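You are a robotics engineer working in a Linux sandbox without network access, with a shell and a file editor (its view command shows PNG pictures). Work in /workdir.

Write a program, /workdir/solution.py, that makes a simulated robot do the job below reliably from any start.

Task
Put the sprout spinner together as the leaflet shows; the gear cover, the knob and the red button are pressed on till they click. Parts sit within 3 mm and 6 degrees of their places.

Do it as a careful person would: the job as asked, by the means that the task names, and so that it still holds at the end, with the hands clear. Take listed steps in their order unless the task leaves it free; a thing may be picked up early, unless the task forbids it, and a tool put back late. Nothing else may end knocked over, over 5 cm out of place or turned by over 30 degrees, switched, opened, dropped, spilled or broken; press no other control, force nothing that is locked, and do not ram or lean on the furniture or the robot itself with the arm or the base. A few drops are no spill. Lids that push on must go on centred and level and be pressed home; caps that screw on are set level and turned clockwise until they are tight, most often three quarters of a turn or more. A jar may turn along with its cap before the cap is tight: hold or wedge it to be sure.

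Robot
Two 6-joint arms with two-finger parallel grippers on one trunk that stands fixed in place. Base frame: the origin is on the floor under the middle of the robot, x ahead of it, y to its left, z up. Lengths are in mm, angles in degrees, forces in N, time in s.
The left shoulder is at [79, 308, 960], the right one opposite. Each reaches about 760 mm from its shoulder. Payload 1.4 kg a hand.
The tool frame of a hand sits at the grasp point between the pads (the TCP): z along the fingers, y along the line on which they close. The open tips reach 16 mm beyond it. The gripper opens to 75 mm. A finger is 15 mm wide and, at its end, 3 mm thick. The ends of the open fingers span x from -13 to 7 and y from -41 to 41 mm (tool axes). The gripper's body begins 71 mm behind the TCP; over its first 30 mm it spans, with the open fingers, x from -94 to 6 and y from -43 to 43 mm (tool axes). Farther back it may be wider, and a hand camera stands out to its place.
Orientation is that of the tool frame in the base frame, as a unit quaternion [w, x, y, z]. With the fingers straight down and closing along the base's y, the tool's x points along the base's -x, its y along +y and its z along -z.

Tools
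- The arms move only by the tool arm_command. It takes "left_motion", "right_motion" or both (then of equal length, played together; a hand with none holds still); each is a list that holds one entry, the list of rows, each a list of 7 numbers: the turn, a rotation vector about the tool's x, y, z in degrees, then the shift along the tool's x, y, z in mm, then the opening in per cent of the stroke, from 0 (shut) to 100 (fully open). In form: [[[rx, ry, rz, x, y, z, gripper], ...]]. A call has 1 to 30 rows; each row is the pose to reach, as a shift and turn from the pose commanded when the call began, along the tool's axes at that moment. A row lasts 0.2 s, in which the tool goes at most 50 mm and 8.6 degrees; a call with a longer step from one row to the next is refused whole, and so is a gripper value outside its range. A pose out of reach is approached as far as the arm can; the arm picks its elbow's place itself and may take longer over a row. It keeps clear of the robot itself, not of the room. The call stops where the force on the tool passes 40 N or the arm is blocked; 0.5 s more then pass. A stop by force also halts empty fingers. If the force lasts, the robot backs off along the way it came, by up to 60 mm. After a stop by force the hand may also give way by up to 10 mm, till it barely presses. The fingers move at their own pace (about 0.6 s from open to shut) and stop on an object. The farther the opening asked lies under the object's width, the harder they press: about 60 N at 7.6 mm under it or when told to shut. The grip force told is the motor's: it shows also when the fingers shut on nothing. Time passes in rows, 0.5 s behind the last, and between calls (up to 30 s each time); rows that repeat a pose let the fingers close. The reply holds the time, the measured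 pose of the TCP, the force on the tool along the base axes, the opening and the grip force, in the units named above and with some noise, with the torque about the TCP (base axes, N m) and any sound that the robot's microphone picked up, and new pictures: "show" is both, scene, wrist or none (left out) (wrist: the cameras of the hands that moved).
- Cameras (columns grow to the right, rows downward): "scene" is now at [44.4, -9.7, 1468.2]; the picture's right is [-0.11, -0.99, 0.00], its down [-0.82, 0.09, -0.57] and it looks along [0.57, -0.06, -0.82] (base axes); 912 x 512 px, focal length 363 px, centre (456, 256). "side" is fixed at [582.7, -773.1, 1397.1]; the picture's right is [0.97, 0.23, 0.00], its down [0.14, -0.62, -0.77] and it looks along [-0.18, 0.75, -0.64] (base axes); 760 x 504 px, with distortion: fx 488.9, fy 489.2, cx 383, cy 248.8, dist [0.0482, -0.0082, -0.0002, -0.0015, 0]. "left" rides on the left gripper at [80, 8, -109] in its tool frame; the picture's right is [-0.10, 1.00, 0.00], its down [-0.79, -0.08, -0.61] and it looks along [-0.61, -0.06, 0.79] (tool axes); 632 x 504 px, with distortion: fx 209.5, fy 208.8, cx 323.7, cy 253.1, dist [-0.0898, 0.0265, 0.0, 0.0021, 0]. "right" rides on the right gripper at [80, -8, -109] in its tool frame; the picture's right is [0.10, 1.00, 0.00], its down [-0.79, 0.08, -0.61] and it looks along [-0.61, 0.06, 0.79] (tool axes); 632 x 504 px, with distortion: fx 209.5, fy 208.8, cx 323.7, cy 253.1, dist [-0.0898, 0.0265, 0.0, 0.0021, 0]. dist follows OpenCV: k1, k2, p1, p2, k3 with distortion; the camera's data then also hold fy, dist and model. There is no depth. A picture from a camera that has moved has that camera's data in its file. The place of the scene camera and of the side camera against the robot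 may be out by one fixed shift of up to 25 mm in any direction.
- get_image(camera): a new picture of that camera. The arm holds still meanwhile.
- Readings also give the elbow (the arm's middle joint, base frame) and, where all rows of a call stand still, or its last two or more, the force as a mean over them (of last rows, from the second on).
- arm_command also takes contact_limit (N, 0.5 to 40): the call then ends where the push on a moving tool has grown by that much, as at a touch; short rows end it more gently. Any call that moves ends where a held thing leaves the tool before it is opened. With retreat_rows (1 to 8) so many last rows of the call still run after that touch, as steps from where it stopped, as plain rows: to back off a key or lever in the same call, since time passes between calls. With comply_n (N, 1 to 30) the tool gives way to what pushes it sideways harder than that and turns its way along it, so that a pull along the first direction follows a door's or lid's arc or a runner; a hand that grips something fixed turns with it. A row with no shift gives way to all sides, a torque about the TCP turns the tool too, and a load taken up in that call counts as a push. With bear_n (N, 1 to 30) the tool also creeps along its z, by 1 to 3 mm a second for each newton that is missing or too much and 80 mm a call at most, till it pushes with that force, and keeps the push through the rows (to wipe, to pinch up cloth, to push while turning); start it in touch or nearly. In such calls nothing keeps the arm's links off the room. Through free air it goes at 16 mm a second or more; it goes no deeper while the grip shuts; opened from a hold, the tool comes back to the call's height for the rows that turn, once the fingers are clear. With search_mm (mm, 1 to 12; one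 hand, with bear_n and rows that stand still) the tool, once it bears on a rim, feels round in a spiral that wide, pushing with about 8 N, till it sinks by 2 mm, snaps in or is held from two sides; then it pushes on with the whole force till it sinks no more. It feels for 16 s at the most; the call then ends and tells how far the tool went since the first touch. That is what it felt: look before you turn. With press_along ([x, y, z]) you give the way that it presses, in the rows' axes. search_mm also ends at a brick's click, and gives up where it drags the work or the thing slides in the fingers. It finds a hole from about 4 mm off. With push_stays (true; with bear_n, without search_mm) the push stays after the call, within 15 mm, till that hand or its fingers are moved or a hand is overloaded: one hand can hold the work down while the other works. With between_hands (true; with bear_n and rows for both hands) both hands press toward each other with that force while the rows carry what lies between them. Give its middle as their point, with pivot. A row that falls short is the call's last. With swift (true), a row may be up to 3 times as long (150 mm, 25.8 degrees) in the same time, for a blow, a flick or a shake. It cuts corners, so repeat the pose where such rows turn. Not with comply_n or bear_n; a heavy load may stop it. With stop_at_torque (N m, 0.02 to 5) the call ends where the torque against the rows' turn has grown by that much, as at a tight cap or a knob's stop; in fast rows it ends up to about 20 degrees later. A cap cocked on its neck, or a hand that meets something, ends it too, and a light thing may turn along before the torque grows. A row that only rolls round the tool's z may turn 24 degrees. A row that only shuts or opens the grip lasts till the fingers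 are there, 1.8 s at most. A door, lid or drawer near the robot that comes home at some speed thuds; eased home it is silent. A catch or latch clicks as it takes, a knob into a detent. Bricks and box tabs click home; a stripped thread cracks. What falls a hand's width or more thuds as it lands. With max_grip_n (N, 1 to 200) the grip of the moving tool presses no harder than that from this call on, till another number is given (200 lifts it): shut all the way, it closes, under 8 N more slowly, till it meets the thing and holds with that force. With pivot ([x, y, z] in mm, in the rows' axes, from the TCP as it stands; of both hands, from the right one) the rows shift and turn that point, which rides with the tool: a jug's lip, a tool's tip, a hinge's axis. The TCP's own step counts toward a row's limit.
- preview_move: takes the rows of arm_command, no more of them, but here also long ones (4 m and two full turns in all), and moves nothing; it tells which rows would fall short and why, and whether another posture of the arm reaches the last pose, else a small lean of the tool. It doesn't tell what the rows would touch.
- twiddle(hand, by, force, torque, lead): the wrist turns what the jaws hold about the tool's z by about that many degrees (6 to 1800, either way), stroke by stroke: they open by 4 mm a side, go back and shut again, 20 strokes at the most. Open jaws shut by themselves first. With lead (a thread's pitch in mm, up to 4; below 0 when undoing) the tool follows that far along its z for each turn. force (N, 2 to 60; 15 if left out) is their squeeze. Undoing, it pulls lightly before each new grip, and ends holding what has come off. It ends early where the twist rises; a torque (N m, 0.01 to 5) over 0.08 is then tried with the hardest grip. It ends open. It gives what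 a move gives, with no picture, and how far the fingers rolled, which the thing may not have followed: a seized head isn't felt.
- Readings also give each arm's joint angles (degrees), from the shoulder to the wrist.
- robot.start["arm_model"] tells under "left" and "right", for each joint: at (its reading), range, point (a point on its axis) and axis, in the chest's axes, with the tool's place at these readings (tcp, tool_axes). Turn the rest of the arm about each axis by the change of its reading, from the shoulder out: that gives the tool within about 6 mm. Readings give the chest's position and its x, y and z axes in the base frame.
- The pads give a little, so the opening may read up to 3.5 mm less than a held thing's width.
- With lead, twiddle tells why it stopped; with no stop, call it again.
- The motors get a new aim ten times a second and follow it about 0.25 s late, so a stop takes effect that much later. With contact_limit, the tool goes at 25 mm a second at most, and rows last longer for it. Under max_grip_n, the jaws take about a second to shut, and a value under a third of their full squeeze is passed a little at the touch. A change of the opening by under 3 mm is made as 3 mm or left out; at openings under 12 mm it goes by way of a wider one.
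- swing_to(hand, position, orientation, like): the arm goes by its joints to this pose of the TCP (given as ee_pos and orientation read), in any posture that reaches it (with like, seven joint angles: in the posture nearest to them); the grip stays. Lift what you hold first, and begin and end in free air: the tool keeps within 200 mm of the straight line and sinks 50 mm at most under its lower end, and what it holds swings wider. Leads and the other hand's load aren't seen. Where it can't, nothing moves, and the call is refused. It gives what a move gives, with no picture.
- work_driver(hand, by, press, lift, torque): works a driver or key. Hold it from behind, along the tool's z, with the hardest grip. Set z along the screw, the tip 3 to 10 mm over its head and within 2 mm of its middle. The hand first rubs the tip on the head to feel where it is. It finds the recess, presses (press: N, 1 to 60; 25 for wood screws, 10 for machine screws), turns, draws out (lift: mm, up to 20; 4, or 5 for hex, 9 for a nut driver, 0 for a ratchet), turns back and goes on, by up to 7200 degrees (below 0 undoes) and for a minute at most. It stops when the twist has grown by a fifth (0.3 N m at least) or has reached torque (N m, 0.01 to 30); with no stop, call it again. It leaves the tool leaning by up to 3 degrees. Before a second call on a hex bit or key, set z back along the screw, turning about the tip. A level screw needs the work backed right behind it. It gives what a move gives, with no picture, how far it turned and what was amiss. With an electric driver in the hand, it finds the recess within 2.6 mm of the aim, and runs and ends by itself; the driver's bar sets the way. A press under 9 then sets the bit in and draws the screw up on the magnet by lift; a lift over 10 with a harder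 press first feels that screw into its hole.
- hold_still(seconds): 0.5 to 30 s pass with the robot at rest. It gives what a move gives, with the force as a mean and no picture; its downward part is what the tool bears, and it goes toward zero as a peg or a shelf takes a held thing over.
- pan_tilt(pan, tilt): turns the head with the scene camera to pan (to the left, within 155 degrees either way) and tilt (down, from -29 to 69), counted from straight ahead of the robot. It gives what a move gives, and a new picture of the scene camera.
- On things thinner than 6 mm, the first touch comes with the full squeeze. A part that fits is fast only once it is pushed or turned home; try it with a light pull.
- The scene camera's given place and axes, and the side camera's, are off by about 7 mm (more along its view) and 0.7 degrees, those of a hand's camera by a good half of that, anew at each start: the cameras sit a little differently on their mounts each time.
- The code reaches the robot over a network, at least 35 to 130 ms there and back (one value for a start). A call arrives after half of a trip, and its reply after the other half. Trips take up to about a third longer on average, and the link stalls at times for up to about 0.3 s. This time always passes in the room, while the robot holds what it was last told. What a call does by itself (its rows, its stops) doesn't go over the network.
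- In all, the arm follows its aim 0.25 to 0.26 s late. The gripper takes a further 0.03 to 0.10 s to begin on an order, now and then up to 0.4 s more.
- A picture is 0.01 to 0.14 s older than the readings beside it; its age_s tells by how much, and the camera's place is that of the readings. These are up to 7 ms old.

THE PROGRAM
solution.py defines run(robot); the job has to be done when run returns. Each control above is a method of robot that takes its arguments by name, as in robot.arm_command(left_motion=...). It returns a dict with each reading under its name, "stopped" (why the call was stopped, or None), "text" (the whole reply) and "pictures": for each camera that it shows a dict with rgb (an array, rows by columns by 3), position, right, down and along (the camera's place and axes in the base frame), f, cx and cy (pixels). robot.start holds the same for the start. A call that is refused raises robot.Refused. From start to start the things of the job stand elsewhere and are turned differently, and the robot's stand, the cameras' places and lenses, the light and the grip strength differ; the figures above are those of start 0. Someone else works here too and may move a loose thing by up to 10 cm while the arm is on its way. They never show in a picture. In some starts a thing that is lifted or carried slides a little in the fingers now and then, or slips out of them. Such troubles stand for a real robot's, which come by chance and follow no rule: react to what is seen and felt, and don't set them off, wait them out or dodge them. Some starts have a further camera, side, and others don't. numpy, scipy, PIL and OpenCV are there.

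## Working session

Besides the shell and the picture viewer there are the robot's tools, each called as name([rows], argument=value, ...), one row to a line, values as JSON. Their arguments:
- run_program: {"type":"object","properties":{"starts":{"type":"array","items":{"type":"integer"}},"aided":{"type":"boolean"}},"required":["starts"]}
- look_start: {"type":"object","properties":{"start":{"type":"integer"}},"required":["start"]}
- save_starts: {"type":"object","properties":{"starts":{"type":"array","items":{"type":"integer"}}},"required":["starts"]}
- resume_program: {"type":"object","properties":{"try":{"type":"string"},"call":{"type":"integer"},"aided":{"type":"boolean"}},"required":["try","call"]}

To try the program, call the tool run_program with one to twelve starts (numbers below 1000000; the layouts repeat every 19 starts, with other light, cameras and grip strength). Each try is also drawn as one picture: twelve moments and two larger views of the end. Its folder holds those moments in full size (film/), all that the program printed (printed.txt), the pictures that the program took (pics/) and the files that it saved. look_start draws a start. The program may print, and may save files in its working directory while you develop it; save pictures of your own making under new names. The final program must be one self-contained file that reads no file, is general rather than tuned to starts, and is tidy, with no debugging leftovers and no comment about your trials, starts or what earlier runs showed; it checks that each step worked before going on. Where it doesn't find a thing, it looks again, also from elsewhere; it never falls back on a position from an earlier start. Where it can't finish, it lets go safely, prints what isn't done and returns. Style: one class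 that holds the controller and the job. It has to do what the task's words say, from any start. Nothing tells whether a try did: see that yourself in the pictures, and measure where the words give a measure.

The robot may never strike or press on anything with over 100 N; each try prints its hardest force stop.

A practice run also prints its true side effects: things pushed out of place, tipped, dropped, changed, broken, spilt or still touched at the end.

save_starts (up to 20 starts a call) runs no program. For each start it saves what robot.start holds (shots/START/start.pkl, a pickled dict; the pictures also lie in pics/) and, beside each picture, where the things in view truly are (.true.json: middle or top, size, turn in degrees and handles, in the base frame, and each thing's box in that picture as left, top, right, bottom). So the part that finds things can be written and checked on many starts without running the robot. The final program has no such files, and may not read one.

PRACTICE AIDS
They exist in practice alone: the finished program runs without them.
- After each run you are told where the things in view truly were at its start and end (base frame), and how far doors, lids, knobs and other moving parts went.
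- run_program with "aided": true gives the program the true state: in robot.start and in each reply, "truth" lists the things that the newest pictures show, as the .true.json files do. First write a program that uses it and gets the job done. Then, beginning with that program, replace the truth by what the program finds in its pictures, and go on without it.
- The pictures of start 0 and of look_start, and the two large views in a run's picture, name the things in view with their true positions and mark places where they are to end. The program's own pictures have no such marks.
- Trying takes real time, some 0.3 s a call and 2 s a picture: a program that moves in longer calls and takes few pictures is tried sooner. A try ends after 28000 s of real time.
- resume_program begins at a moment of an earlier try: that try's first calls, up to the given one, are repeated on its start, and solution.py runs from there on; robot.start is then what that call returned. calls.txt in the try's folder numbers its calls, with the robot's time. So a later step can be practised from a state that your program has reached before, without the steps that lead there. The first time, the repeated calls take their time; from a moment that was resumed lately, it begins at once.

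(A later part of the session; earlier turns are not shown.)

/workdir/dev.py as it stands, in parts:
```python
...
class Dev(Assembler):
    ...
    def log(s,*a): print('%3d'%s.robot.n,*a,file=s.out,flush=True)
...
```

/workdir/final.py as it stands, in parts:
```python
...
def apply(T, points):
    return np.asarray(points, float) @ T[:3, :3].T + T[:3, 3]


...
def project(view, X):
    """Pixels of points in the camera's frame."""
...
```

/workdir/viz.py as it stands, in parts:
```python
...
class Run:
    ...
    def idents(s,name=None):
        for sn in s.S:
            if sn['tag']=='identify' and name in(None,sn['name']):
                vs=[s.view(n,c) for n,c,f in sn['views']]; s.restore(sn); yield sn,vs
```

```bash
cd /workdir; cat src/c_vision.py; cat t55.py; cat tid.py; cat viz.py
```

```text
# ---------------------------------------------------------------- pictures

DARK = 25.0
COLOUR_METRIC = np.linalg.inv(0.3 ** 2 + 0.12 ** 2 * np.eye(3))
EDGE_NOISE = 0.7


def make_view(picture):
    axes = np.array([picture["right"], picture["down"], picture["along"]], float).T
    return Record(image=cv2.GaussianBlur(picture["rgb"].astype(np.float32), (0, 0), 0.6),
                  focal=np.array([picture["f"], picture.get("fy", picture["f"])]),
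                  centre=np.array([picture["cx"], picture["cy"]]),
                  dist=np.array(picture.get("dist", np.zeros(5)), float),
                  told=pose(square_up(axes), picture["position"]))


def project(view, X):
    """Pixels of points in the camera's frame."""
    x, y = np.moveaxis(X[..., :2] / np.maximum(X[..., 2:], 1), -1, 0)
    k1, k2, p1, p2, k3 = view.dist
    r = np.minimum(x * x + y * y, 8)
    g = 1 + r * (k1 + r * (k2 + r * k3))
    bent = [x * g + 2 * p1 * x * y + p2 * (r + 2 * x * x), y * g + p1 * (r + 2 * y * y) + 2 * p2 * x * y]
    return np.stack(bent, -1) * view.focal + view.centre


def rays(view, pixels):
    pixels = np.asarray(pixels, float)
    X = np.concatenate([(pixels - view.centre) / view.focal, np.ones(pixels.shape[:-1] + (1,))], -1)
    for _ in range(12):
        X[..., :2] += 0.8 * (pixels - project(view, X)) / view.focal
    return unit(X)


def sample(image, pixels):
    pixels = np.asarray(pixels, np.float32)
    return cv2.remap(image, pixels[..., 0], pixels[..., 1], cv2.INTER_LINEAR, borderMode=cv2.BORDER_REPLICATE)


def in_picture(view, X, margin=6):
    u, (rows, columns) = project(view, X), view.image.shape[:2]
    return (X[..., 2] > 15) & (u > margin).all(-1) & (u < (columns - margin, rows - margin)).all(-1)


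def expected_edges(view, shape, T, others, up, limit=420):
    """The edges of a shape at T that the camera sees, and the step in colour that each should show.

    others holds (shape, pose) of what may stand before or behind it; all is in the camera's frame.
    """
    eye = inv(T)[:3, 3]
    P, tangent, N, bend = contours(shape, eye)
    chosen = np.nonzero(in_picture(view, apply(T, P)))[0]
    chosen = chosen[::1 + len(chosen) // (3 * limit)]
    start = P[chosen] + N[chosen] * 1.6 * shape.cell
    chosen = chosen[np.isinf(first_hit(shape, start, np.broadcast_to(eye, start.shape)))]
    whole = len(chosen)
    for other, at in others:
        X = apply(inv(at) @ T, P[chosen] + N[chosen] * 0.4 + unit(eye - P[chosen]) * 3.0)
        chosen = chosen[np.isinf(first_hit(other, X, np.broadcast_to(inv(at)[:3, 3], X.shape)))]
    shown = len(chosen) / max(whole, 1)
    chosen = chosen[np.linspace(0, len(chosen) - 1, min(len(chosen), limit)).astype(int)]
    P, tangent, N, bend = P[chosen], tangent[chosen], N[chosen], bend[chosen, None]
    sight = unit(P - eye)
    right = np.cross(sight, tangent)
    clear = norm(right) > 0.35
    right = unit(right)
    across = np.cross(N, tangent)
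    start = P + (N * 0.7 + right * np.sign((right * N).sum(1))[:, None]) * 1.6 * shape.cell
    depth, behind = np.full(len(P), 1.0), np.tile(TABLE, (len(P), 1)).astype(float)
    for other, at in [(shape, T), *others]:
        to = inv(at) @ T
        hit = first_hit(other, apply(to, start), apply(to, start + 300 * sight))
        behind[hit < depth] = other.colour * (0.75 if other is shape else 0.9)
        depth = np.minimum(depth, hit)
    colours = [behind.copy(), behind.copy()]
    for side in (-1, 1):
        normal = N * np.cos(bend) + side * across * np.sin(bend)
        spread = side * across * np.cos(bend) - N * np.sin(bend)
        lit = shape.colour * (1 - shape.shading * np.minimum(1 - normal @ (T[:3, :3].T @ up), 1.3))[:, None]
        facing, on_right = (normal * sight).sum(1) < -0.03, (spread * right).sum(1) > 0
        colours[1][facing & on_right] = lit[facing & on_right]
        colours[0][facing & ~on_right] = lit[facing & ~on_right]
    step = np.log(colours[1] + DARK) - np.log(colours[0] + DARK)
    filters = step @ COLOUR_METRIC
    contrast = (filters * step).sum(1)
    good = clear & (contrast > 0.12)
    return Record(P=P[good], tangent=tangent[good], filters=(filters / (contrast[:, None] + 1e-9))[good],
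                  trust=np.minimum(np.sqrt(contrast[good]) / 1.5, 1), shown=shown)


def edge_slopes(view, edges, T):
    """Pixels and normals of the edges, and how far a nudge of T moves each along its normal."""
    X = apply(T, edges.P)
    u = project(view, X)
    t = unit(project(view, X + 0.2 * edges.tangent @ T[:3, :3].T) - u)
    n = np.c_[-t[:, 1], t[:, 0]]
    G = np.stack([((project(view, X + 0.01 * e) - u) * n).sum(1) / 0.01 for e in np.eye(3)], 1)
    return u, n, np.c_[G, np.cross(X - T[:3, 3], G)]


def edge_response(view, edges, u, n, reach):
    """For each edge and each half pixel across it: the step found there, as a share of the expected one."""
    offsets = np.arange(-reach - 1, reach + 1.01, 0.5)
    line = u[:, None] + offsets[:, None] * n[:, None]
    along = np.c_[n[:, 1], -n[:, 0]][:, None]
    colour = sum(sample(view.image, line + a * along) for a in (-0.7, 0.7)) / 2 + DARK
    if reach > 3:
        level = (np.log(colour) * edges.filters[:, None]).sum(2)
    else:
        level = (colour * (edges.filters / colour.mean(1))[:, None]).sum(2)
    return 1.6 * (level[:, 4:] - level[:, :-4])


def fit_edges(view, edges, T, prior, covariance, search=True):
    """The pose near the prior at which the edges lie on the picture's, with what the picture tells of it."""
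    stiffness = np.linalg.inv(covariance)
    if search:
        spread, dice = np.linalg.cholesky(covariance), np.random.RandomState(0)
        for scale in (1.0, 0.55, 0.3, 0.15):
            u, n, J = edge_slopes(view, edges, T)
            pixels = scale * np.median(norm(J @ spread))
            if pixels < 0.45:
                break
            few, reach = slice(None, None, 1 + len(u) // 220), int(np.clip(3.5 * pixels, 4, 24))
            found = np.clip(edge_response(view, edges, u, n, reach)[few], 0, 0.7) * edges.trust[few, None]
            found = cv2.GaussianBlur(found.astype(np.float32), (0, 1), 0.3 + 0.5 * pixels)
            tries = np.vstack([np.zeros(6), dice.randn(900, 6) @ spread.T * scale * 1.2])
            at = np.clip(np.rint((tries @ J[few].T + reach) * 2), 0, 4 * reach).astype(int)
            off = tries + gap(T, prior)
            score = found[np.arange(len(found)), at].mean(1) - 0.0015 * ((off @ stiffness) * off).sum(1)
            T = nudge(T, tries[score.argmax()])
    for width in (1.5, 1.0, 0.7, 0.7):
        u, n, J = edge_slopes(view, edges, T)
        found, offsets = edge_response(view, edges, u, n, 3), np.arange(-2.5, 2.6, 0.5)
        a, b, c = found[:, :-2], found[:, 1:-1], found[:, 2:]
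        merit = np.where((b > a) & (b >= c) & (b > 0.08), np.minimum(b, 1) * np.exp(-(offsets / width) ** 2 / 4), 0)
        best = (np.arange(len(u)), merit.argmax(1))
        miss = (offsets + 0.25 * (a - c) / np.minimum(a - 2 * b + c, -1e-6))[best]
        strength = np.where(merit[best] > 0, np.clip(b[best] / 0.4 - 0.2, 0, 1), 0)
        step = np.zeros(6)
        for _ in range(3):
            left = miss - J @ step
            weight = edges.trust * strength / (1 + (left / (0.6 * width)) ** 2) ** 2
            told = J.T @ (J * weight[:, None]) / EDGE_NOISE ** 2
            pull = J.T @ (weight * miss) / EDGE_NOISE ** 2
            step = np.linalg.solve(told + stiffness, pull - stiffness @ gap(T, prior))
        T = nudge(T, step)
    agree = edges.trust * strength * np.exp(-(miss - J @ step) ** 2 / 1.0)
    return Record(T=T, told=told, pull=pull - told @ step, quality=agree.sum() / edges.trust.sum())


def edge_support(view, edges, T, blur):
    """How much of the expected steps the picture shows within about blur pixels of the edges."""
    u, n, _ = edge_slopes(view, edges, T)
    found = np.clip(edge_response(view, edges, u, n, 4), 0, 0.7)
    near = np.exp(-0.5 * (np.arange(-4, 4.1, 0.5) / blur) ** 2)
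    return (found @ near / near.sum() * edges.trust).sum(), edges.trust.sum()


def white_level(image):
    """The colour that walls and the table have in this camera."""
    pixels = image[::6, ::6].reshape(-1, 3) + 4
    bright, warm = pixels.mean(1), pixels[:, 0] / pixels[:, 2]
    chosen = (bright > np.percentile(bright, 55)) & (pixels.max(1) < 258)
    return np.median(pixels[chosen & (warm <= np.percentile(warm[chosen], 60))], 0)


def tint_masks(image, white):
    """The pixels of each colour. Grey plastic is bluer than a shadow, by a measure that the light on the wood gives."""
    level = np.log(image / white.astype(np.float32) + 0.06)
    a, b, bright = level[..., 0] - level[..., 1], level[..., 1] - level[..., 2], (image / white).mean(2)
    wood, plain = (a > 0.09) & (b > a) & (b > 0.2) & (b < 0.62), (abs(a + 0.02) < 0.13) & (abs(b) < 0.18)
    lit = wood & (bright > 0.4)
    warmth, tan = (np.median((a + b)[lit]), np.median(b[lit])) if lit.sum() > 2000 else (0.55, 0.35)
    dark = plain & (bright > 0.07) & (bright < 0.55)
    grey = dark & (cv2.dilate(tidy(dark & (a + b < 1.4 * np.clip(warmth, 0.47, 0.6) - 0.75), 2), np.ones((7, 7), np.uint8)) > 0)
    yellow = (a > 0.05) & (a < 0.7) & (b > max(0.62, 1.9 * tan))
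    return {"green": (a < -0.04) & (b > 0.3), "yellow": yellow, "red": a > np.clip(3 * bright + 0.2, 0.5, 0.8), "wood": wood,
            "grey": grey, "white": plain & ~grey & (bright > 0.42), "shade": plain & ~grey & (bright <= 0.42),
            "warm": (a > 0.03) & (b > 0.4 * tan) & (b < 0.62) & (bright > 0.15)}


def tidy(mask, size):
    """A mask without its specks."""
    return cv2.morphologyEx(mask.astype(np.uint8), cv2.MORPH_OPEN, np.ones((size, size), np.uint8))


def fit_board(view, T, covariance):
    """A rough pose of the board: all wood lies within its outline, and little of the white table."""
    _, labels, stats, _ = cv2.connectedComponentsWithStats(tidy(view.tints["wood"], 3))
    wood, spread = (labels > 0) & (stats[:, 4] > 0.3 * stats[1:, 4].max(initial=0))[labels], np.linalg.cholesky(covariance)
    blurred = cv2.GaussianBlur(wood.astype(np.float32), (0, 0), 7)
    chance = (0.03 + 4 * blurred * (1 - blurred)).ravel().astype(float)
    row, column = np.divmod(np.random.RandomState(0).choice(wood.size, 2500, p=chance / chance.sum()), wood.shape[1])
    sights, worth = rays(view, np.c_[column, row]), (wood - 0.6 * view.tints["white"] - 0.2 * view.tints["shade"])[row, column]

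    def misfit(x, blur):
        at, out = nudge(T, spread @ x), np.inf
        eye, ray = inv(at)[:3, 3], sights @ at[:3, :3]
        for level in (0, -BOARD[2]):
            far = (eye[2] - level) / np.maximum(-ray[:, 2:], 0.02)
            slope = np.hypot(1, ray[:, :2] / np.maximum(-ray[:, 2:], 0.02))
            out = np.minimum(out, ((abs(eye + far * ray)[:, :2] - BOARD[:2]) / (far * slope)).max(1) * view.focal[0])
        return x @ x - abs(worth) @ np.log(0.2 + expit(-np.sign(worth) * out / blur))

    x = np.zeros(6)
    for blur in (24, 12, 6, 3, 1.5):
        x = minimize(misfit, x, args=(blur,), options={"maxiter": 25, "eps": 1e-4}).x
    return nudge(T, spread @ x)


def patch_scores(view, mask, board, on_board, radius, height, length=0):
    """Places on the table, and how well a round or oblong patch of the mask shows at each."""
    x, y = np.meshgrid(np.arange(-260.0, 300, 2), np.arange(-640.0, 640, 2))
    places = np.stack([x, y, 0 * x], -1)
    pixels = project(view, apply(board, places + height * UP))
    top, motley = (sample(m.astype(np.float32), pixels) for m in (mask, tidy(~np.any(list(view.tints.values()), 0), 2)))
    if on_board:
        top *= (abs(x) < BOARD[0] - 6) & (abs(y) < BOARD[1] - 6)
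    u, v = 2 * np.mgrid[-50:51, -50:51]
    scores = []
    for t in np.arange(0, 180, 22.5 if length else 180) * DEG:
        r = np.hypot(np.maximum(abs(u * np.cos(t) + v * np.sin(t)) - length / 2, 0), v * np.cos(t) - u * np.sin(t))
        disc, around = r < radius, (r > radius + 7) & (r < radius + 22)
        scores.append(cv2.filter2D(top, -1, (disc / disc.sum() - 0.8 * around / around.sum()).astype(np.float32)))
    score = np.max(scores, 0) - cv2.GaussianBlur(motley, (0, 0), 10)
    return places, np.where((x > -BOARD[0] - 25) & (x < BOARD[0] + 20) & (abs(y) < 570), score, -1)


def outline_planes(view, mask, centre, radius):
    """Normals of planes through the camera that touch the patch of the mask nearest to centre, or None."""
    size = view.focal[0] * radius / norm(centre)
    joined = cv2.morphologyEx(mask.astype(np.uint8), cv2.MORPH_CLOSE, np.ones((3, 3), np.uint8))
    solid = cv2.morphologyEx(joined, cv2.MORPH_OPEN, np.ones((2, 2), np.uint8))
    _, labels, stats, middles = cv2.connectedComponentsWithStats(solid)
    off = norm(middles - project(view, centre)) / (size + 25)
    merit = np.where(off < 1.5, np.minimum(stats[:, 4] / size ** 2, 1) * np.exp(-off ** 2), 0)[1:]
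    if not len(merit) or merit.max() < 0.08:
        return None
    corners = cv2.convexHull(np.argwhere(labels == 1 + merit.argmax())[:, ::-1].astype(np.float32))[:, 0]
    sights = rays(view, corners - 0.5 + 0.3 * unit(corners - corners.mean(0)))
    axis = unit(sights.mean(0))
    t = np.arange(24) * np.pi / 12
    out = np.c_[np.cos(t), np.sin(t), 0 * t] @ turn_onto(UP, axis).T
    return unit(out - np.outer(((sights / (sights @ axis)[:, None]) @ out.T).max(0), axis))


def fit_outlines(part, normals, offsets):
    """Poses at which the part touches these planes (normal . x = offset), each with its misfit in mm."""
    corners = part.hull[::1 + len(part.hull) // 160]

    def misfit(R):
        reach = offsets - np.concatenate([(normals @ some @ corners.T).max(2) for some in np.array_split(R, 1 + len(R) // 200)])
        weight = np.ones_like(reach)
        for _ in range(3):
            A = normals.T * weight[:, None]
            p = np.linalg.solve(A @ normals + 1e-6 * np.eye(3), A @ reach[..., None])[..., 0]
            weight = 1 / (1 + (reach - p @ normals.T) ** 2)
        return -np.log(weight).mean(1), p

    n = np.arange(150)
    height, about = 1 - 2 * n / 149, n * 2.39996
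    ups = np.c_[np.sqrt(1 - height ** 2) * np.cos(about), np.sqrt(1 - height ** 2) * np.sin(about), height]
    spins = range(0, 360, 15) if part.symmetry == 360 else [0]
    R = np.array([turn_onto(UP, up) for up in ups])[:, None] @ np.array([rz(spin) for spin in spins])
    R, dice, found = R.reshape(-1, 3, 3), np.random.RandomState(0), []
    cost = misfit(R)[0]
    for k in range(6):
        best = R[cost.argmin() if k else cost[:len(spins)].argmin()]
        like = (R * best).sum((1, 2)) > 2.5 if part.symmetry == 360 else R[:, :, 2] @ best[:, 2] > 0.75
        cost[like] = np.inf
        for scale in (7, 4, 2, 1):
            tries = Rotation.from_rotvec(np.vstack([np.zeros(3), dice.randn(40, 3)]) * scale * DEG).as_matrix() @ best
            value, p = misfit(tries)
            best, entry = tries[value.argmin()], (np.sqrt(value.min()), pose(tries[value.argmin()], p[value.argmin()]))
        found.append(entry)
    return sorted(found, key=lambda entry: entry[0])
from viz import *
ims=[]
for folder,name,ns in (('026_start14','plate',(91,106,126)),):
    r=Run('runs/'+folder)
    for sn,vs in r.idents(name):
        if sn['n'] not in ns: continue
        A=r.A; print(sn['n'],apply(A.at('board'),sn['place']).round(),[ps(A.at('board')@g) for g in A.guesses(vs,name,sn['place'])])
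        for v in vs:
            im=gam(np.clip(v.image,0,255),.7); m=A.free_mask(v,name); im[m>0]=im[m>0]*.5+(0,0,127)
            u=project(v,apply(A.at('board',v.frame),sn['place'])); cv2.circle(im,tuple(u.astype(int)),5,(255,0,0),-1)
            ims.append(text(cv2.resize(im,(440,351))[::-1,::-1],sn['n']))
save('v/a.png',grid(ims,3))
"tid.py name [all] [k/n]: re-run identify on the cache"
from viz import *
import glob
def cases(names,part=(0,1)):
    for fn in sorted(glob.glob('idents/*.pkl'))[part[0]::part[1]]:
        start,out=pickle.load(open(fn,'rb')); A=Assembler(Record(start=next(records('runs/'+fn[7:-4]))[2]))
        def restore(sn):
            for k,v in copy.deepcopy(sn['state']).items(): setattr(A,k,v)
        for c in out:
            sn=c['sn']
            if sn['name'] not in names: continue
            vs=[]
            for vsn,p in c['views']:
                restore(vsn); p=dict(p); p['rgb']=cv2.imdecode(p['rgb'],1); A.reply={'pictures':{vsn['camera']:p}}; A.views=[]
                v=A.shoot(vsn['camera']); v.frame=vsn['frame']; vs.append(v)
            restore(sn); yield fn[7:-4],sn,vs,A,c['truth']
def judge(A,name,t):
    T=A.at(name); X=apply(T,A.parts[name].cloud); c=(X.min(0)+X.max(0))/2
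    tilt=angle(T[:3,2],UP); dy=wrap(heading(T[:,0])-t['yaw']) if name=='crank' else 0
    return norm(c-t['centre']),tilt,dy
if __name__=='__main__':
    names=sys.argv[1].replace('_',' ').split(','); part=tuple(map(int,sys.argv[2].split('/'))) if len(sys.argv)>2 else (0,1); ms=[]; t0=time.time()
    for tag,sn,vs,A,t in cases(names,part):
        name=sn['name']; m=A.identify(vs,name,sn['place'])
        near=t and norm(apply(A.at('board'),sn['place'])-t['centre'])<50
        if not m:
            if near: print(tag,sn['n'],name,'MISSED',t['centre'],t['tilt'])
            continue
        if not t: print(tag,sn['n'],name,'FALSE %.2f'%m); continue
        d,tilt,dy=judge(A,name,t); bad=d>22 or abs(tilt-t['tilt'])>12 or abs(dy)>15; ms.append(m)
        if bad or m<0.3 or t['tilt']>45: print(tag,sn['n'],name,'BAD' if bad else 'ok','m %.2f d %.0f tilt %.0f/%d dyaw %.0f'%(m,d,tilt,t['tilt'],dy))
    print(len(ms),'found; merit pct',np.round(np.percentile(ms,[5,25,50]),2),'%.0fs'%(time.time()-t0))
from dev import *
from lib0 import save,grid,gam
def overlay(view,items,z=2,crop=None,g=.7):
    "items: (P in cam frame, colour)"
    im=gam(np.clip(view.image,0,255),g); o=np.zeros(2)
    if crop is not None:
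        x0,y0,x1,y1=[int(c) for c in crop]; im=cv2.getRectSubPix(im,(x1-x0,y1-y0),((x0+x1-1)/2,(y0+y1-1)/2)); o=np.array([x0,y0])
    im=cv2.resize(im,None,fx=z,fy=z,interpolation=cv2.INTER_CUBIC)
    for X,c in items:
        X=X[X[:,2]>10]
        for u in (project(view,X)-o+.5)*z-.5:
            if 0<=u[0]<im.shape[1]-1 and 0<=u[1]<im.shape[0]-1: cv2.circle(im,(int(u[0]*16),int(u[1]*16)),10,c,-1,cv2.LINE_AA,4)
    return im
def edges_of(A,view,name,T=None):
    T=A.at(name,view.frame) if T is None else T
    shape=A.board if name=='board' else A.parts[name].shape
    e=expected_edges(view,shape,T,A.around(view,name),A.at(view.frame)[2,:3]); return apply(T,e.P)
def show(A,view,names=None,z=1.5,crop=None):
    names=names or ['board',*A.known]
    return overlay(view,[(edges_of(A,view,n),(255,0,255) if n=='board' else (0,255,255)) for n in names],z,crop)
def near(A,view,name,n=320,T=None,m=1.25):
    T=A.at(name,view.frame) if T is None else T; p=A.parts[name]; c=apply(T,p.centre); u=project(view,c); r=int(max(m*p.radius*view.focal[0]/c[2],14))
    im=overlay(view,[(edges_of(A,view,name,T),(255,0,255))],n/(2*r),(int(u[0])-r,int(u[1])-r,int(u[0])+r,int(u[1])+r))
    return cv2.resize(im,(n,n))[::-1,::-1].copy() if view.hand else cv2.resize(im,(n,n))
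def text(im,s,y=14): 
    im=np.ascontiguousarray(im); cv2.putText(im,str(s),(3,y),0,.45,(0,0,0),3); cv2.putText(im,str(s),(3,y),0,.45,(255,255,0),1); return im
_P=make_parts(); core.make_parts=lambda:_P
def masks(v):
    im=np.zeros(v.image.shape,np.uint8)
    for k,c in dict(white=(255,255,255),grey=(90,90,200),wood=(140,90,40),green=(0,200,0),yellow=(255,230,0),red=(255,0,0)).items(): im[v.tints[k]]=c
    return im
def scene_of(folder):
    R=list(records(folder)); A=Assembler(Record(start=R[0][2])); A.read(R[5][2]);  A.add("scene camera", None, make_view(A.reply["pictures"]["scene"]).told, doubt(16, 16, 0.8, 0.8))
    A.add('board',None,shift(520,0,750),doubt(90,50,.01,7)); v=A.shoot('scene'); A.find_board(v); return A,v
def snaps(folder):
    f=open(folder+'/snaps.pkl','rb')
    while True:
        try: yield pickle.load(f)
        except EOFError: return
class Run:
    "a recorded try: restore the assembler at a snapshot"
    def __init__(s,folder): s.R=list(records(folder)); s.R=[s.R[0]]*s.R[0][1].get('n0',0)+s.R; s.S=list(snaps(folder)); s.A=Assembler(Record(start=s.R[0][2])); s.s=int(folder.split('start')[1].strip('/'))%19
    def restore(s,snap):
        for k,v in copy.deepcopy(snap['state']).items(): setattr(s.A,k,v)
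        return s.A
    def view(s,n,cam):
        sn=[x for x in s.S if x['tag']=='view' and x['n']==n and x['camera']==cam][-1]; A=s.restore(sn)
        A.reply={'pictures':dict(s.R[n][2]['pictures'])}; A.views=[]; keep=dict(A.nodes),A.P.copy(); v=A.shoot(cam); A.nodes,A.P=keep; v.frame=sn['frame']; v.n=n; return v
    def idents(s,name=None):
        for sn in s.S:
            if sn['tag']=='identify' and name in(None,sn['name']):
                vs=[s.view(n,c) for n,c,f in sn['views']]; s.restore(sn); yield sn,vs
```

```bash
cd /workdir; cat src/b_parts.py; cat drops.py; cat ed.py; cat devwrap.py; cat smoke.sh smoke2.sh; cat lg.sh
```

```text
# ---------------------------------------------------------------- the parts (origin: the middle of the foot)

WHITE, TABLE, WOOD, BLACK = (185, 185, 183), (170, 170, 165), (155, 118, 78), (30, 30, 30)
COLOURS = {"white": WHITE, "green": (85, 135, 25), "yellow": (170, 122, 15), "red": (160, 16, 14), "grey": (60, 62, 68)}
BOARD = np.array([150.0, 400.0, 16.0])
RING = lathe([(5.6, 0), (13.8, 0), (13.8, 15.6), (5.6, 15.6)], at=(-85, -130))
PAD = np.array([0.5, 0, 10])
HOLD = [("tool", float, (4, 4)), ("width", float), ("opening", float), ("cost", float), ("firm", bool)]
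SMALL_PITCH, LARGE_PITCH = 360 / 10, 360 / 22
SHAFT_PLAY = 4.8


def grips(face, width, gaps, spins, across=(1, 0, 0), x=0.0, cost=0.0, spare=14.0, firm=True):
    """Tool poses that pinch a part from every side along an upright line, the tips a gap short of the face's far end."""
    y = unit(across)
    line, found = unit(UP - y * y[2]), []
    for side, pitch, short in product((-1, 1), range(0, 360, 10), gaps):
        z = rot(y * pitch * DEG) @ -line
        R, from_above = np.c_[np.cross(side * y, z), side * y, z], z @ line < 1e-6
        lowest = 6 * abs(z @ line) + 6.5 * abs(R[:, 0] @ line)
        pad = x * np.eye(3)[0] + line * (face[0] + short + lowest if from_above else face[1] - short - lowest)
        found += [(pose(rz(spin)) @ pose(R, pad - R @ PAD), width, min(width + spare, 75.0), cost + (short - gaps[0]) / 4, firm)
                  for spin in spins]
    return found


def make_part(solids, tint, cell, holds, spot, key=None, square=None, clear=(), symmetry=None, shading=0.45, lies=(0,)):
    """spot: radius, height and length of its patch of colour; key, square: solids that tell its turn, and the turns to try;
    lies: the tilts at which it rests."""
    shape = make_shape(solids, COLOURS[tint], cell, shading=shading)
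    cloud = edge_points([*solids, *clear], 2.5)[0]
    filled = np.argwhere(shape.grid)
    centre = (shape.low + shape.high) / 2
    key, square = (mark and (make_shape(solids, COLOURS[tint], cell, mark[0]), mark[1]) for mark in (key, square))
    return Record(shape=shape, tint=tint, holds=np.array(holds, HOLD), spot=spot, symmetry=symmetry, centre=centre, cloud=cloud,
                  radius=norm(cloud - centre).max(), hull=cloud[ConvexHull(cloud).vertices], key=key, square=square, lies=lies,
                  inner=shape.low + cell * filled[np.random.RandomState(0).randint(len(filled), size=200)],
                  field=make_field([*solids, *clear], 1.5 if cell > 0.55 else 1.0))


def make_parts():
    half, whole = range(0, 180, 15), range(0, 360, 15)
    lugs = [solid for s in (-1, 1) for solid in (box(s * 74.4, s * 97, -12, 12, 72.3, 75.8),
                                                 rod(2.9, 75.8, 86.8, (s * 86.3, 0), bevel=1.3))]
    ears = [solid for s in (-1, 1) for solid in (box(s * 74, s * 86.4, -7.1, 7.1, 0, 4), rod(10, 0, 4, (s * 86.4, 0)),
                                                 rod(3.4, 0, 4, (s * 86.4, 0), cut=True))]
    posts = [rod(3.75, 4, 14.2, (32, 0), bevel=0.7), rod(3.8, 4, 11.2, (-46.7, 0), bevel=0.7),
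             *[box(-12, 43.7, s * 29.8, s * 32.4, 4, 8.1) for s in (-1, 1)]]
    socket = cube(8.9, 9, 19, cut=True)
    small_teeth, small_shaft = cog(10, 7.75, 11.8, 3.6, 1.1, 12.7, 20.9, 1), peg((5.6, 0), (8, 1.3), (8, 7.4))
    large_teeth, large_shaft = cog(22, 19.4, 23.85, 3.2, 0.7, 0, 8, 1.2, LARGE_PITCH / 2), peg((10, 19.6), (10, 28.5), (8, 30))
    cover_hole = [rod(7.7, 12, 16, (10, 0), cut=True), rod(8, 13.2, 14.71, (10, 0), cut=True)]
    return {
        "bowl": make_part(
            [rod(64, 0, 2.7), rod(14, 2.7, 6.8), rod(5, 6.8, 18, bevel=1.5), *lugs], "white", 0.8,
            grips((52, 76), 3, (2, 9), whole, across=(1, 0, -0.145), x=62.5, spare=20), (62, 3),
            key=(lugs, range(-90, 90, 4)), clear=[lathe([(61, 3), (64, 0), (75, 76), (72, 76)])], symmetry=180),
        "basket": make_part(
            [lathe([(5.3, 0), (50.2, 0), (62.6, 54.3), (59.4, 54.3), (47.3, 4), (9.1, 4), (9.1, 13), (5.3, 13)])], "green", 0.8,
            grips((3.9, 12.9), 18, (2, 3.2), half)
            + grips((36, 55.7), 3, (2, 8), whole, across=(1, 0, -0.232), x=48.4, cost=4, spare=20, firm=False), (62, 35, 26)),
        "plate": make_part(
            [lathe([(0, 0), (58.5, 0), (58.5, 6), (63, 6), (63, 9), (11, 9), (11, 19), (0, 19)]), socket],
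            "grey", 0.6, grips((9, 19), 22, (2.2, 3.5), half), (60, 8),
            square=([socket], range(-45, 45, 3)), symmetry=90),
        "lid": make_part(
            [lathe([(7, 0), (75.5, 0), (75.5, 15), (72.4, 15), (72.4, 4), (7, 4)]), *ears, *posts], "white", 0.5,
            grips((4, 15), 3, (2.2,), whole, x=74, spare=16), (73, 8),
            key=(ears + posts, range(-180, 180, 4)), symmetry=360),
        "small gear": make_part(
            [*small_teeth, rod(5.9, 7.4, 12.7), small_shaft], "yellow", 0.25,
            grips((12.7, 21), 22.8, (0.9,), range(18, 180, 36)) + grips((12.7, 21), 23.8, (0.9,), range(0, 180, 36), cost=2),
            (11, 16), key=(small_teeth, range(-18, 18, 4)), square=([small_shaft], SMALL_PITCH * np.arange(-2, 3)), symmetry=180),
        "large gear": make_part(
            [*large_teeth, rod(6.9, 7.6, 19.6), large_shaft, rod(4, 0, 11, cut=True)], "yellow", 0.3,
            grips((7.6, 19.6), 14, (2.2, 4), half) + grips((-3, 11), 47.5, (1,), half, cost=4, firm=False), (22, 8),
            key=(large_teeth, range(-8, 8, 2)), square=([large_shaft], LARGE_PITCH * np.arange(-5, 6)), symmetry=180),
        "gear cover": make_part(
            [*slab(39.9, 28.9, 5.8, 0, 13.2), box(-39.9, 39.9, -28.8, 28.8, 13.2, 14.7), box(-36, 36, -25, 25, 0, 13.2, cut=True),
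             *cover_hole], "green", 0.4,
            grips((0, 15), 58, (7,), (90,), spare=17)
            + [hold for x in (-24, 24) for hold in grips((0, 15), 58, (4,), (0,), (0, 1, 0), x, 5, 17, firm=False)], (30, 12, 22),
            key=(cover_hole, (0, 180)), symmetry=360, shading=0.08),
        "crank": make_part(
            [rod(12, 0, 11.1), box(0, 44, -6.8, 6.8, 5.1, 11), rod(10, 5.1, 11, (44, 0)),
             rod(3.9, 0, 23, (44, 0), bevel=1.1), cube(10.9, 0, 11.1, cut=True)], "grey", 0.3,
            grips((0, 11), 24, (2.2, 4), range(45, 136, 15))
            + grips((0, 11), 13.6, (2.2, 4), (0,), across=(0, 1, 0), x=22, cost=1)
            + grips((0, 14), 66, (1,), (0,), x=21, cost=4, firm=False), (10, 9, 44), symmetry=360, lies=(0, 90, 119)),
        "knob": make_part(
            [lathe([(4, 0), (8.5, 0), (11, 12.2), (11.5, 21.4), (7.2, 26), (0, 26), (0, 12), (4, 12)])], "green", 0.3,
            grips((6, 26), 23, (4, 8), half), (11, 14), shading=0.08),
        "button": make_part(
            [lathe([(4, 0), (10, 0), (10, 12.5), (6, 14.4), (0, 15), (0, 9), (4, 9)])], "red", 0.3,
            grips((0, 15), 20, (2.5, 4.5), half), (9, 8), shading=0.08),
    }


def seat(on, at, entry, down, twist=0, click=False, droop=0):
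    """Where a part belongs on another, how high over that it first meets it and last catches, and how far to twist it."""
    return Record(on=on, T=shift(*at), entry=entry, down=down, twist=twist, click=click, droop=droop)


LARGE = {"bowl", "basket", "plate", "lid", "gear cover"}
SQUARES = {"plate": (19, 30), "small gear": (8, 60), "large gear": (27, 55)}
TURNED_AS = {"lid": "plate", "crank": "large gear"}
HIDDEN_BY = {"basket": "lid", "plate": "lid", "small gear": "gear cover", "large gear": "crank"}
SEATS = {
    "basket": seat("bowl", (0, 0, 7), 11, 5),
    "plate": seat("bowl", (0, 0, 55), 6, 2.7),
    "lid": seat("bowl", (0, 0, 76), 11, 5),
    "small gear": seat("lid", (0, 0, -8.4), 7, 3.2, twist=24),
    "large gear": seat("lid", (32, 0, 4), 10, 4.5, twist=10),
    "gear cover": seat("lid", (22, 0, 4.4), 17, 2.5, click=True),
    "crank": seat("large gear", (0, 0, 19.6), 10.4, 4.7, twist=14, droop=7),
    "knob": seat("crank", (44, 0, 11), 12, 5, click=True),
    "button": seat("lid", (-46.7, 0, 4), 7.2, 3.2, click=True),
}


# ---------------------------------------------------------------- the hand (tool frame)

FINGER = [(16, -6, 3), (8, -11, 4), (0, -18, 5), (-14, -30, 7.6), (-37, -50, 17), (-60, -70, 28)]
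SIGHT = np.linspace((12, 0, -8, 3), (80, 0, -109, 3), 20)


def finger_shape(side):
    """A finger as it hides things, from its rows of height, front edge and thickness."""
    rows = [[(x, side * y, z + 1.5) for x in (front - 1.5, 8.5) for y in (-0.8, thick + 1.5)] for z, front, thick in FINGER]
    return Record(corners=np.vstack(rows), **vars(make_shape([hull(a + b) for a, b in zip(rows, rows[1:])], BLACK, 0.8)))


def hand_cloud(*openings):
    """Points on the hand and wrist, each with the room that it needs, while the fingers go between these openings."""
    heights, fronts, thicks = np.array(FINGER[::-1], float).T
    points = []
    for z in (16, 13.5, 11, 8, 5, 1.5, -2, -6, -10, -15, -20, -26, -32, -39, -46, -53, -60):
        front, thick, room = np.interp(z, heights, fronts), np.interp(z, heights, thicks), np.clip((4 - z) / 16, 0, 4)
        faces = [opening / 2 + 0.3 for opening in openings] + [max(openings) / 2 + thick]
        points += [(x, side * y, z, room) for x in np.linspace(front, 7, 5) for y in faces for side in (-1, 1)]
    points += [(x, y, z, 7) for x in np.linspace(-94, 6, 7) for y in np.linspace(-43, 43, 6) for z in (-68, -100)]
    points += [(-44 + 42 * np.cos(t), 42 * np.sin(t), z, 10) for t in np.arange(10) * np.pi / 5 for z in (-130, -165, -200)]
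    points += [(x, 0, -124, 14) for x in (10, 28, 46, 64)] + [(88, y, -120, 25) for y in (-8, 8)]
    return np.array(points)


def finger_edges(opening):
    """The fingers' outline as the hand's own camera sees it against a wall, each line with the finger on its right."""
    tip, knee, root = (6.1, 2.86, 13.46), (6.3, 7.59, -13.76), (6.6, 19.2, -42)
    rear, front, far = (5, 0.3, 14), (-7.7, -0.05, 11.5), (-50.25, 2.44, -36.9)
    P, tangent = [], []
    for a, b, n in ((knee, tip, 16), (root, knee, 16), (front, far, 16), (rear, front, 3), (tip, rear, 2)):
        for side in (-1, 1):
            u, v = (np.add([a, b], (0, opening / 2, 0)) * (1, side, 1))[::-side]
            P.append(u + np.outer(np.linspace(0.12, 0.88, n), v - u))
            tangent += [unit(v - u)] * n
    return Record(P=np.vstack(P), tangent=np.array(tangent), filters=np.full((len(tangent), 3), -0.2),
                  trust=np.full(len(tangent), 2.0))
"stress test: the harness opens the fingers at a random moment of a carry"
from dev import *
class Drop(Dev):
    limit=16; armed=False
    def insert(s,side,T):
        s.armed=s.arms[side].held in s.todrop; super().insert(side,T)
    def play(s,side,aims,**o):
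        arm=s.arms[side]
        if s.armed and arm.held in s.todrop and len(aims)>12:
            s.armed=False; s.todrop.remove(arm.held); k=min(int(s.dice.uniform(.15,1.15)*len(aims)),len(aims))
            super().play(side,aims[:k]); T=s.at(arm.held); s.log('DROP',arm.held,k,len(aims),ps(T),'from bowl',(T-s.at('bowl'))[:3,3].round())
            print('DROP',arm.held,(T-s.at('bowl'))[:3,3].round())
            s.grip(side,min(arm.width+s.dice.uniform(3.2,8),75)); s.grip(side,0,show='scene')
            t=vars(s.robot).get('truth',{}).get(NAMES[arm.held]); s.log('   TRUE',t and {a:b for a,b in t.items() if a!='box'}); s.reply['pictures']={}
            arm.gripped,arm.aim,arm.unsure=np.inf,arm.q,True
            raise Mishap('dropped')
        super().play(side,aims,**o)
    def fit(s,name):
        if name==s.last: raise Enough()
        return super().fit(name)
    def say(s,*a):
        if 'not to be seen' in str(a[0]) or 'no way' in str(a[0]): s.limit=min(s.limit,3)
        super().say(*a)
def go(robot,parts,last=None,n=9):
    A=Drop(robot); A.dice=np.random.RandomState(int(abs(robot.start['left_ee_pos'][1])*1000)%2**31); A.last=last
    A.todrop=list(A.dice.permutation(parts)[:n])
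    try: A.run()
    except Enough: pass
    except Exception: A.limit=9; A.say(traceback.format_exc()[-700:])
    A.finish()
import re,textwrap
def sub(f,a,b,n=1):
    s=open('src/'+f).read(); assert s.count(a)>=1,(f,a); assert n!=1 or s.count(a)==1,(f,'many',a); open('src/'+f,'w').write(s.replace(a,b))
def put(f,new,after=None):
    "replace def by name (or add after def `after`)"
    s=open('src/'+f).read(); new=new.strip('\n')+'\n'; m=re.match(r'( *)def (\w+)\(',new); ind,name=m.groups()
    def span(name):
        m=re.search(r'^%sdef %s\(.*\n(?:(?:%s .*)?\n)*'%(ind,name,ind),s,re.M); assert m,(f,name)
        return m.start(),m.start()+len(m.group().rstrip('\n'))+1
    if after: a,b=span(after); s=s[:b]+('\n' if ind else '\n\n')+new+s[b:]
    else: a,b=span(name); s=s[:a]+new+s[b:]
    open('src/'+f,'w').write(s)
def drop(f,name,ind='    '):
    s=open('src/'+f).read(); m=re.search(r'^%sdef %s\(.*\n(?:(?:%s .*)?\n)*'%(ind,name,ind),s,re.M); assert m,(f,name)
    open('src/'+f,'w').write(s[:m.start()]+s[m.end():])
import sys; sys.path.insert(0,'/workdir')
import dev
def run(robot): dev.go(robot)
mkdir -p /tmp/smoke; cd /tmp/smoke; python - <<'E2'
import sys,runpy; sys.path.insert(0,'/workdir'); import dev
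try: runpy.run_path('/workdir/solution.py')['run'](dev.Replay('/workdir/runs/010_start2'))
except dev.End as e: print('ended',e)
E2
tail -3 log.txt | cut -c1-150
mkdir -p /tmp/smoke; cd /tmp/smoke; python - <<'E2'
import sys,runpy; sys.path.insert(0,'/workdir'); import dev
try: runpy.run_path('/workdir/solution.py')['run'](dev.Replay('/workdir/runs/022_start67'))
except dev.End as e: print('ended',e)
E2
# lg.sh RUN START from to [pattern to drop]
awk -v a=$3 -v b=$4 '$1>=a && $1<=b' runs/$1_start$2/log.txt | grep -v -E "${5:-track|spin}" | sed 's/  */ /g; s/ lag .*//' | cut -c1-${W:-150}
```

```bash
cd /workdir; cat > t56.py <<'E'
from viz import *
r=Run('runs/026_start14')
for sn,vs in r.idents('plate'):
    if sn['n'] not in (91,106,126): continue
    A=r.A
    for v in vs:
        u=project(v,apply(A.at('board',v.frame),sn['place'])).astype(int)
        white=A.white[v.side]
        level=np.log(v.image/white+.06); a,b,br=level[...,0]-level[...,1],level[...,1]-level[...,2],(v.image/white).mean(2)
        sl=(slice(max(u[1]-15,0),u[1]+15),slice(max(u[0]-15,0),u[0]+15))
        wood=v.tints['wood']&(br>.4)
        print(sn['n'],v.side,u,'a %.3f b %.3f br %.2f'%(np.median(a[sl]),np.median(b[sl]),np.median(br[sl])),'warmth',np.median((a+b)[wood]).round(3),wood.sum(),{k:m[sl].mean().round(2) for k,m in v.tints.items() if m[sl].any()}, white.round(), np.median(v.image[sl].reshape(-1,3),0).round())
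E
python t56.py; ls idents | wc -l
```

```text
91 left [328 178] a -0.009 b -0.023 br 0.22 warmth 0.535 49204 {'grey': np.float64(1.0)} [209. 195. 185.] [46. 43. 43.]
91 left [330 187] a -0.004 b -0.020 br 0.20 warmth 0.423 37160 {'shade': np.float64(1.0)} [209. 195. 185.] [41. 38. 37.]
106 left [330 180] a -0.006 b -0.026 br 0.21 warmth 0.533 55916 {'grey': np.float64(0.99), 'shade': np.float64(0.01)} [209. 195. 185.] [43. 41. 40.]
106 left [333 153] a 0.000 b -0.021 br 0.14 warmth 0.417 38291 {'shade': np.float64(1.0)} [209. 195. 185.] [29. 27. 26.]
126 left [324 149] a -0.014 b -0.046 br 0.18 warmth 0.522 32475 {'grey': np.float64(0.85), 'shade': np.float64(0.15)} [209. 195. 185.] [36. 34. 34.]
126 left [330 155] a -0.005 b -0.019 br 0.22 warmth 0.443 53407 {'shade': np.float64(1.0)} [209. 195. 185.] [46. 43. 42.]
36
```

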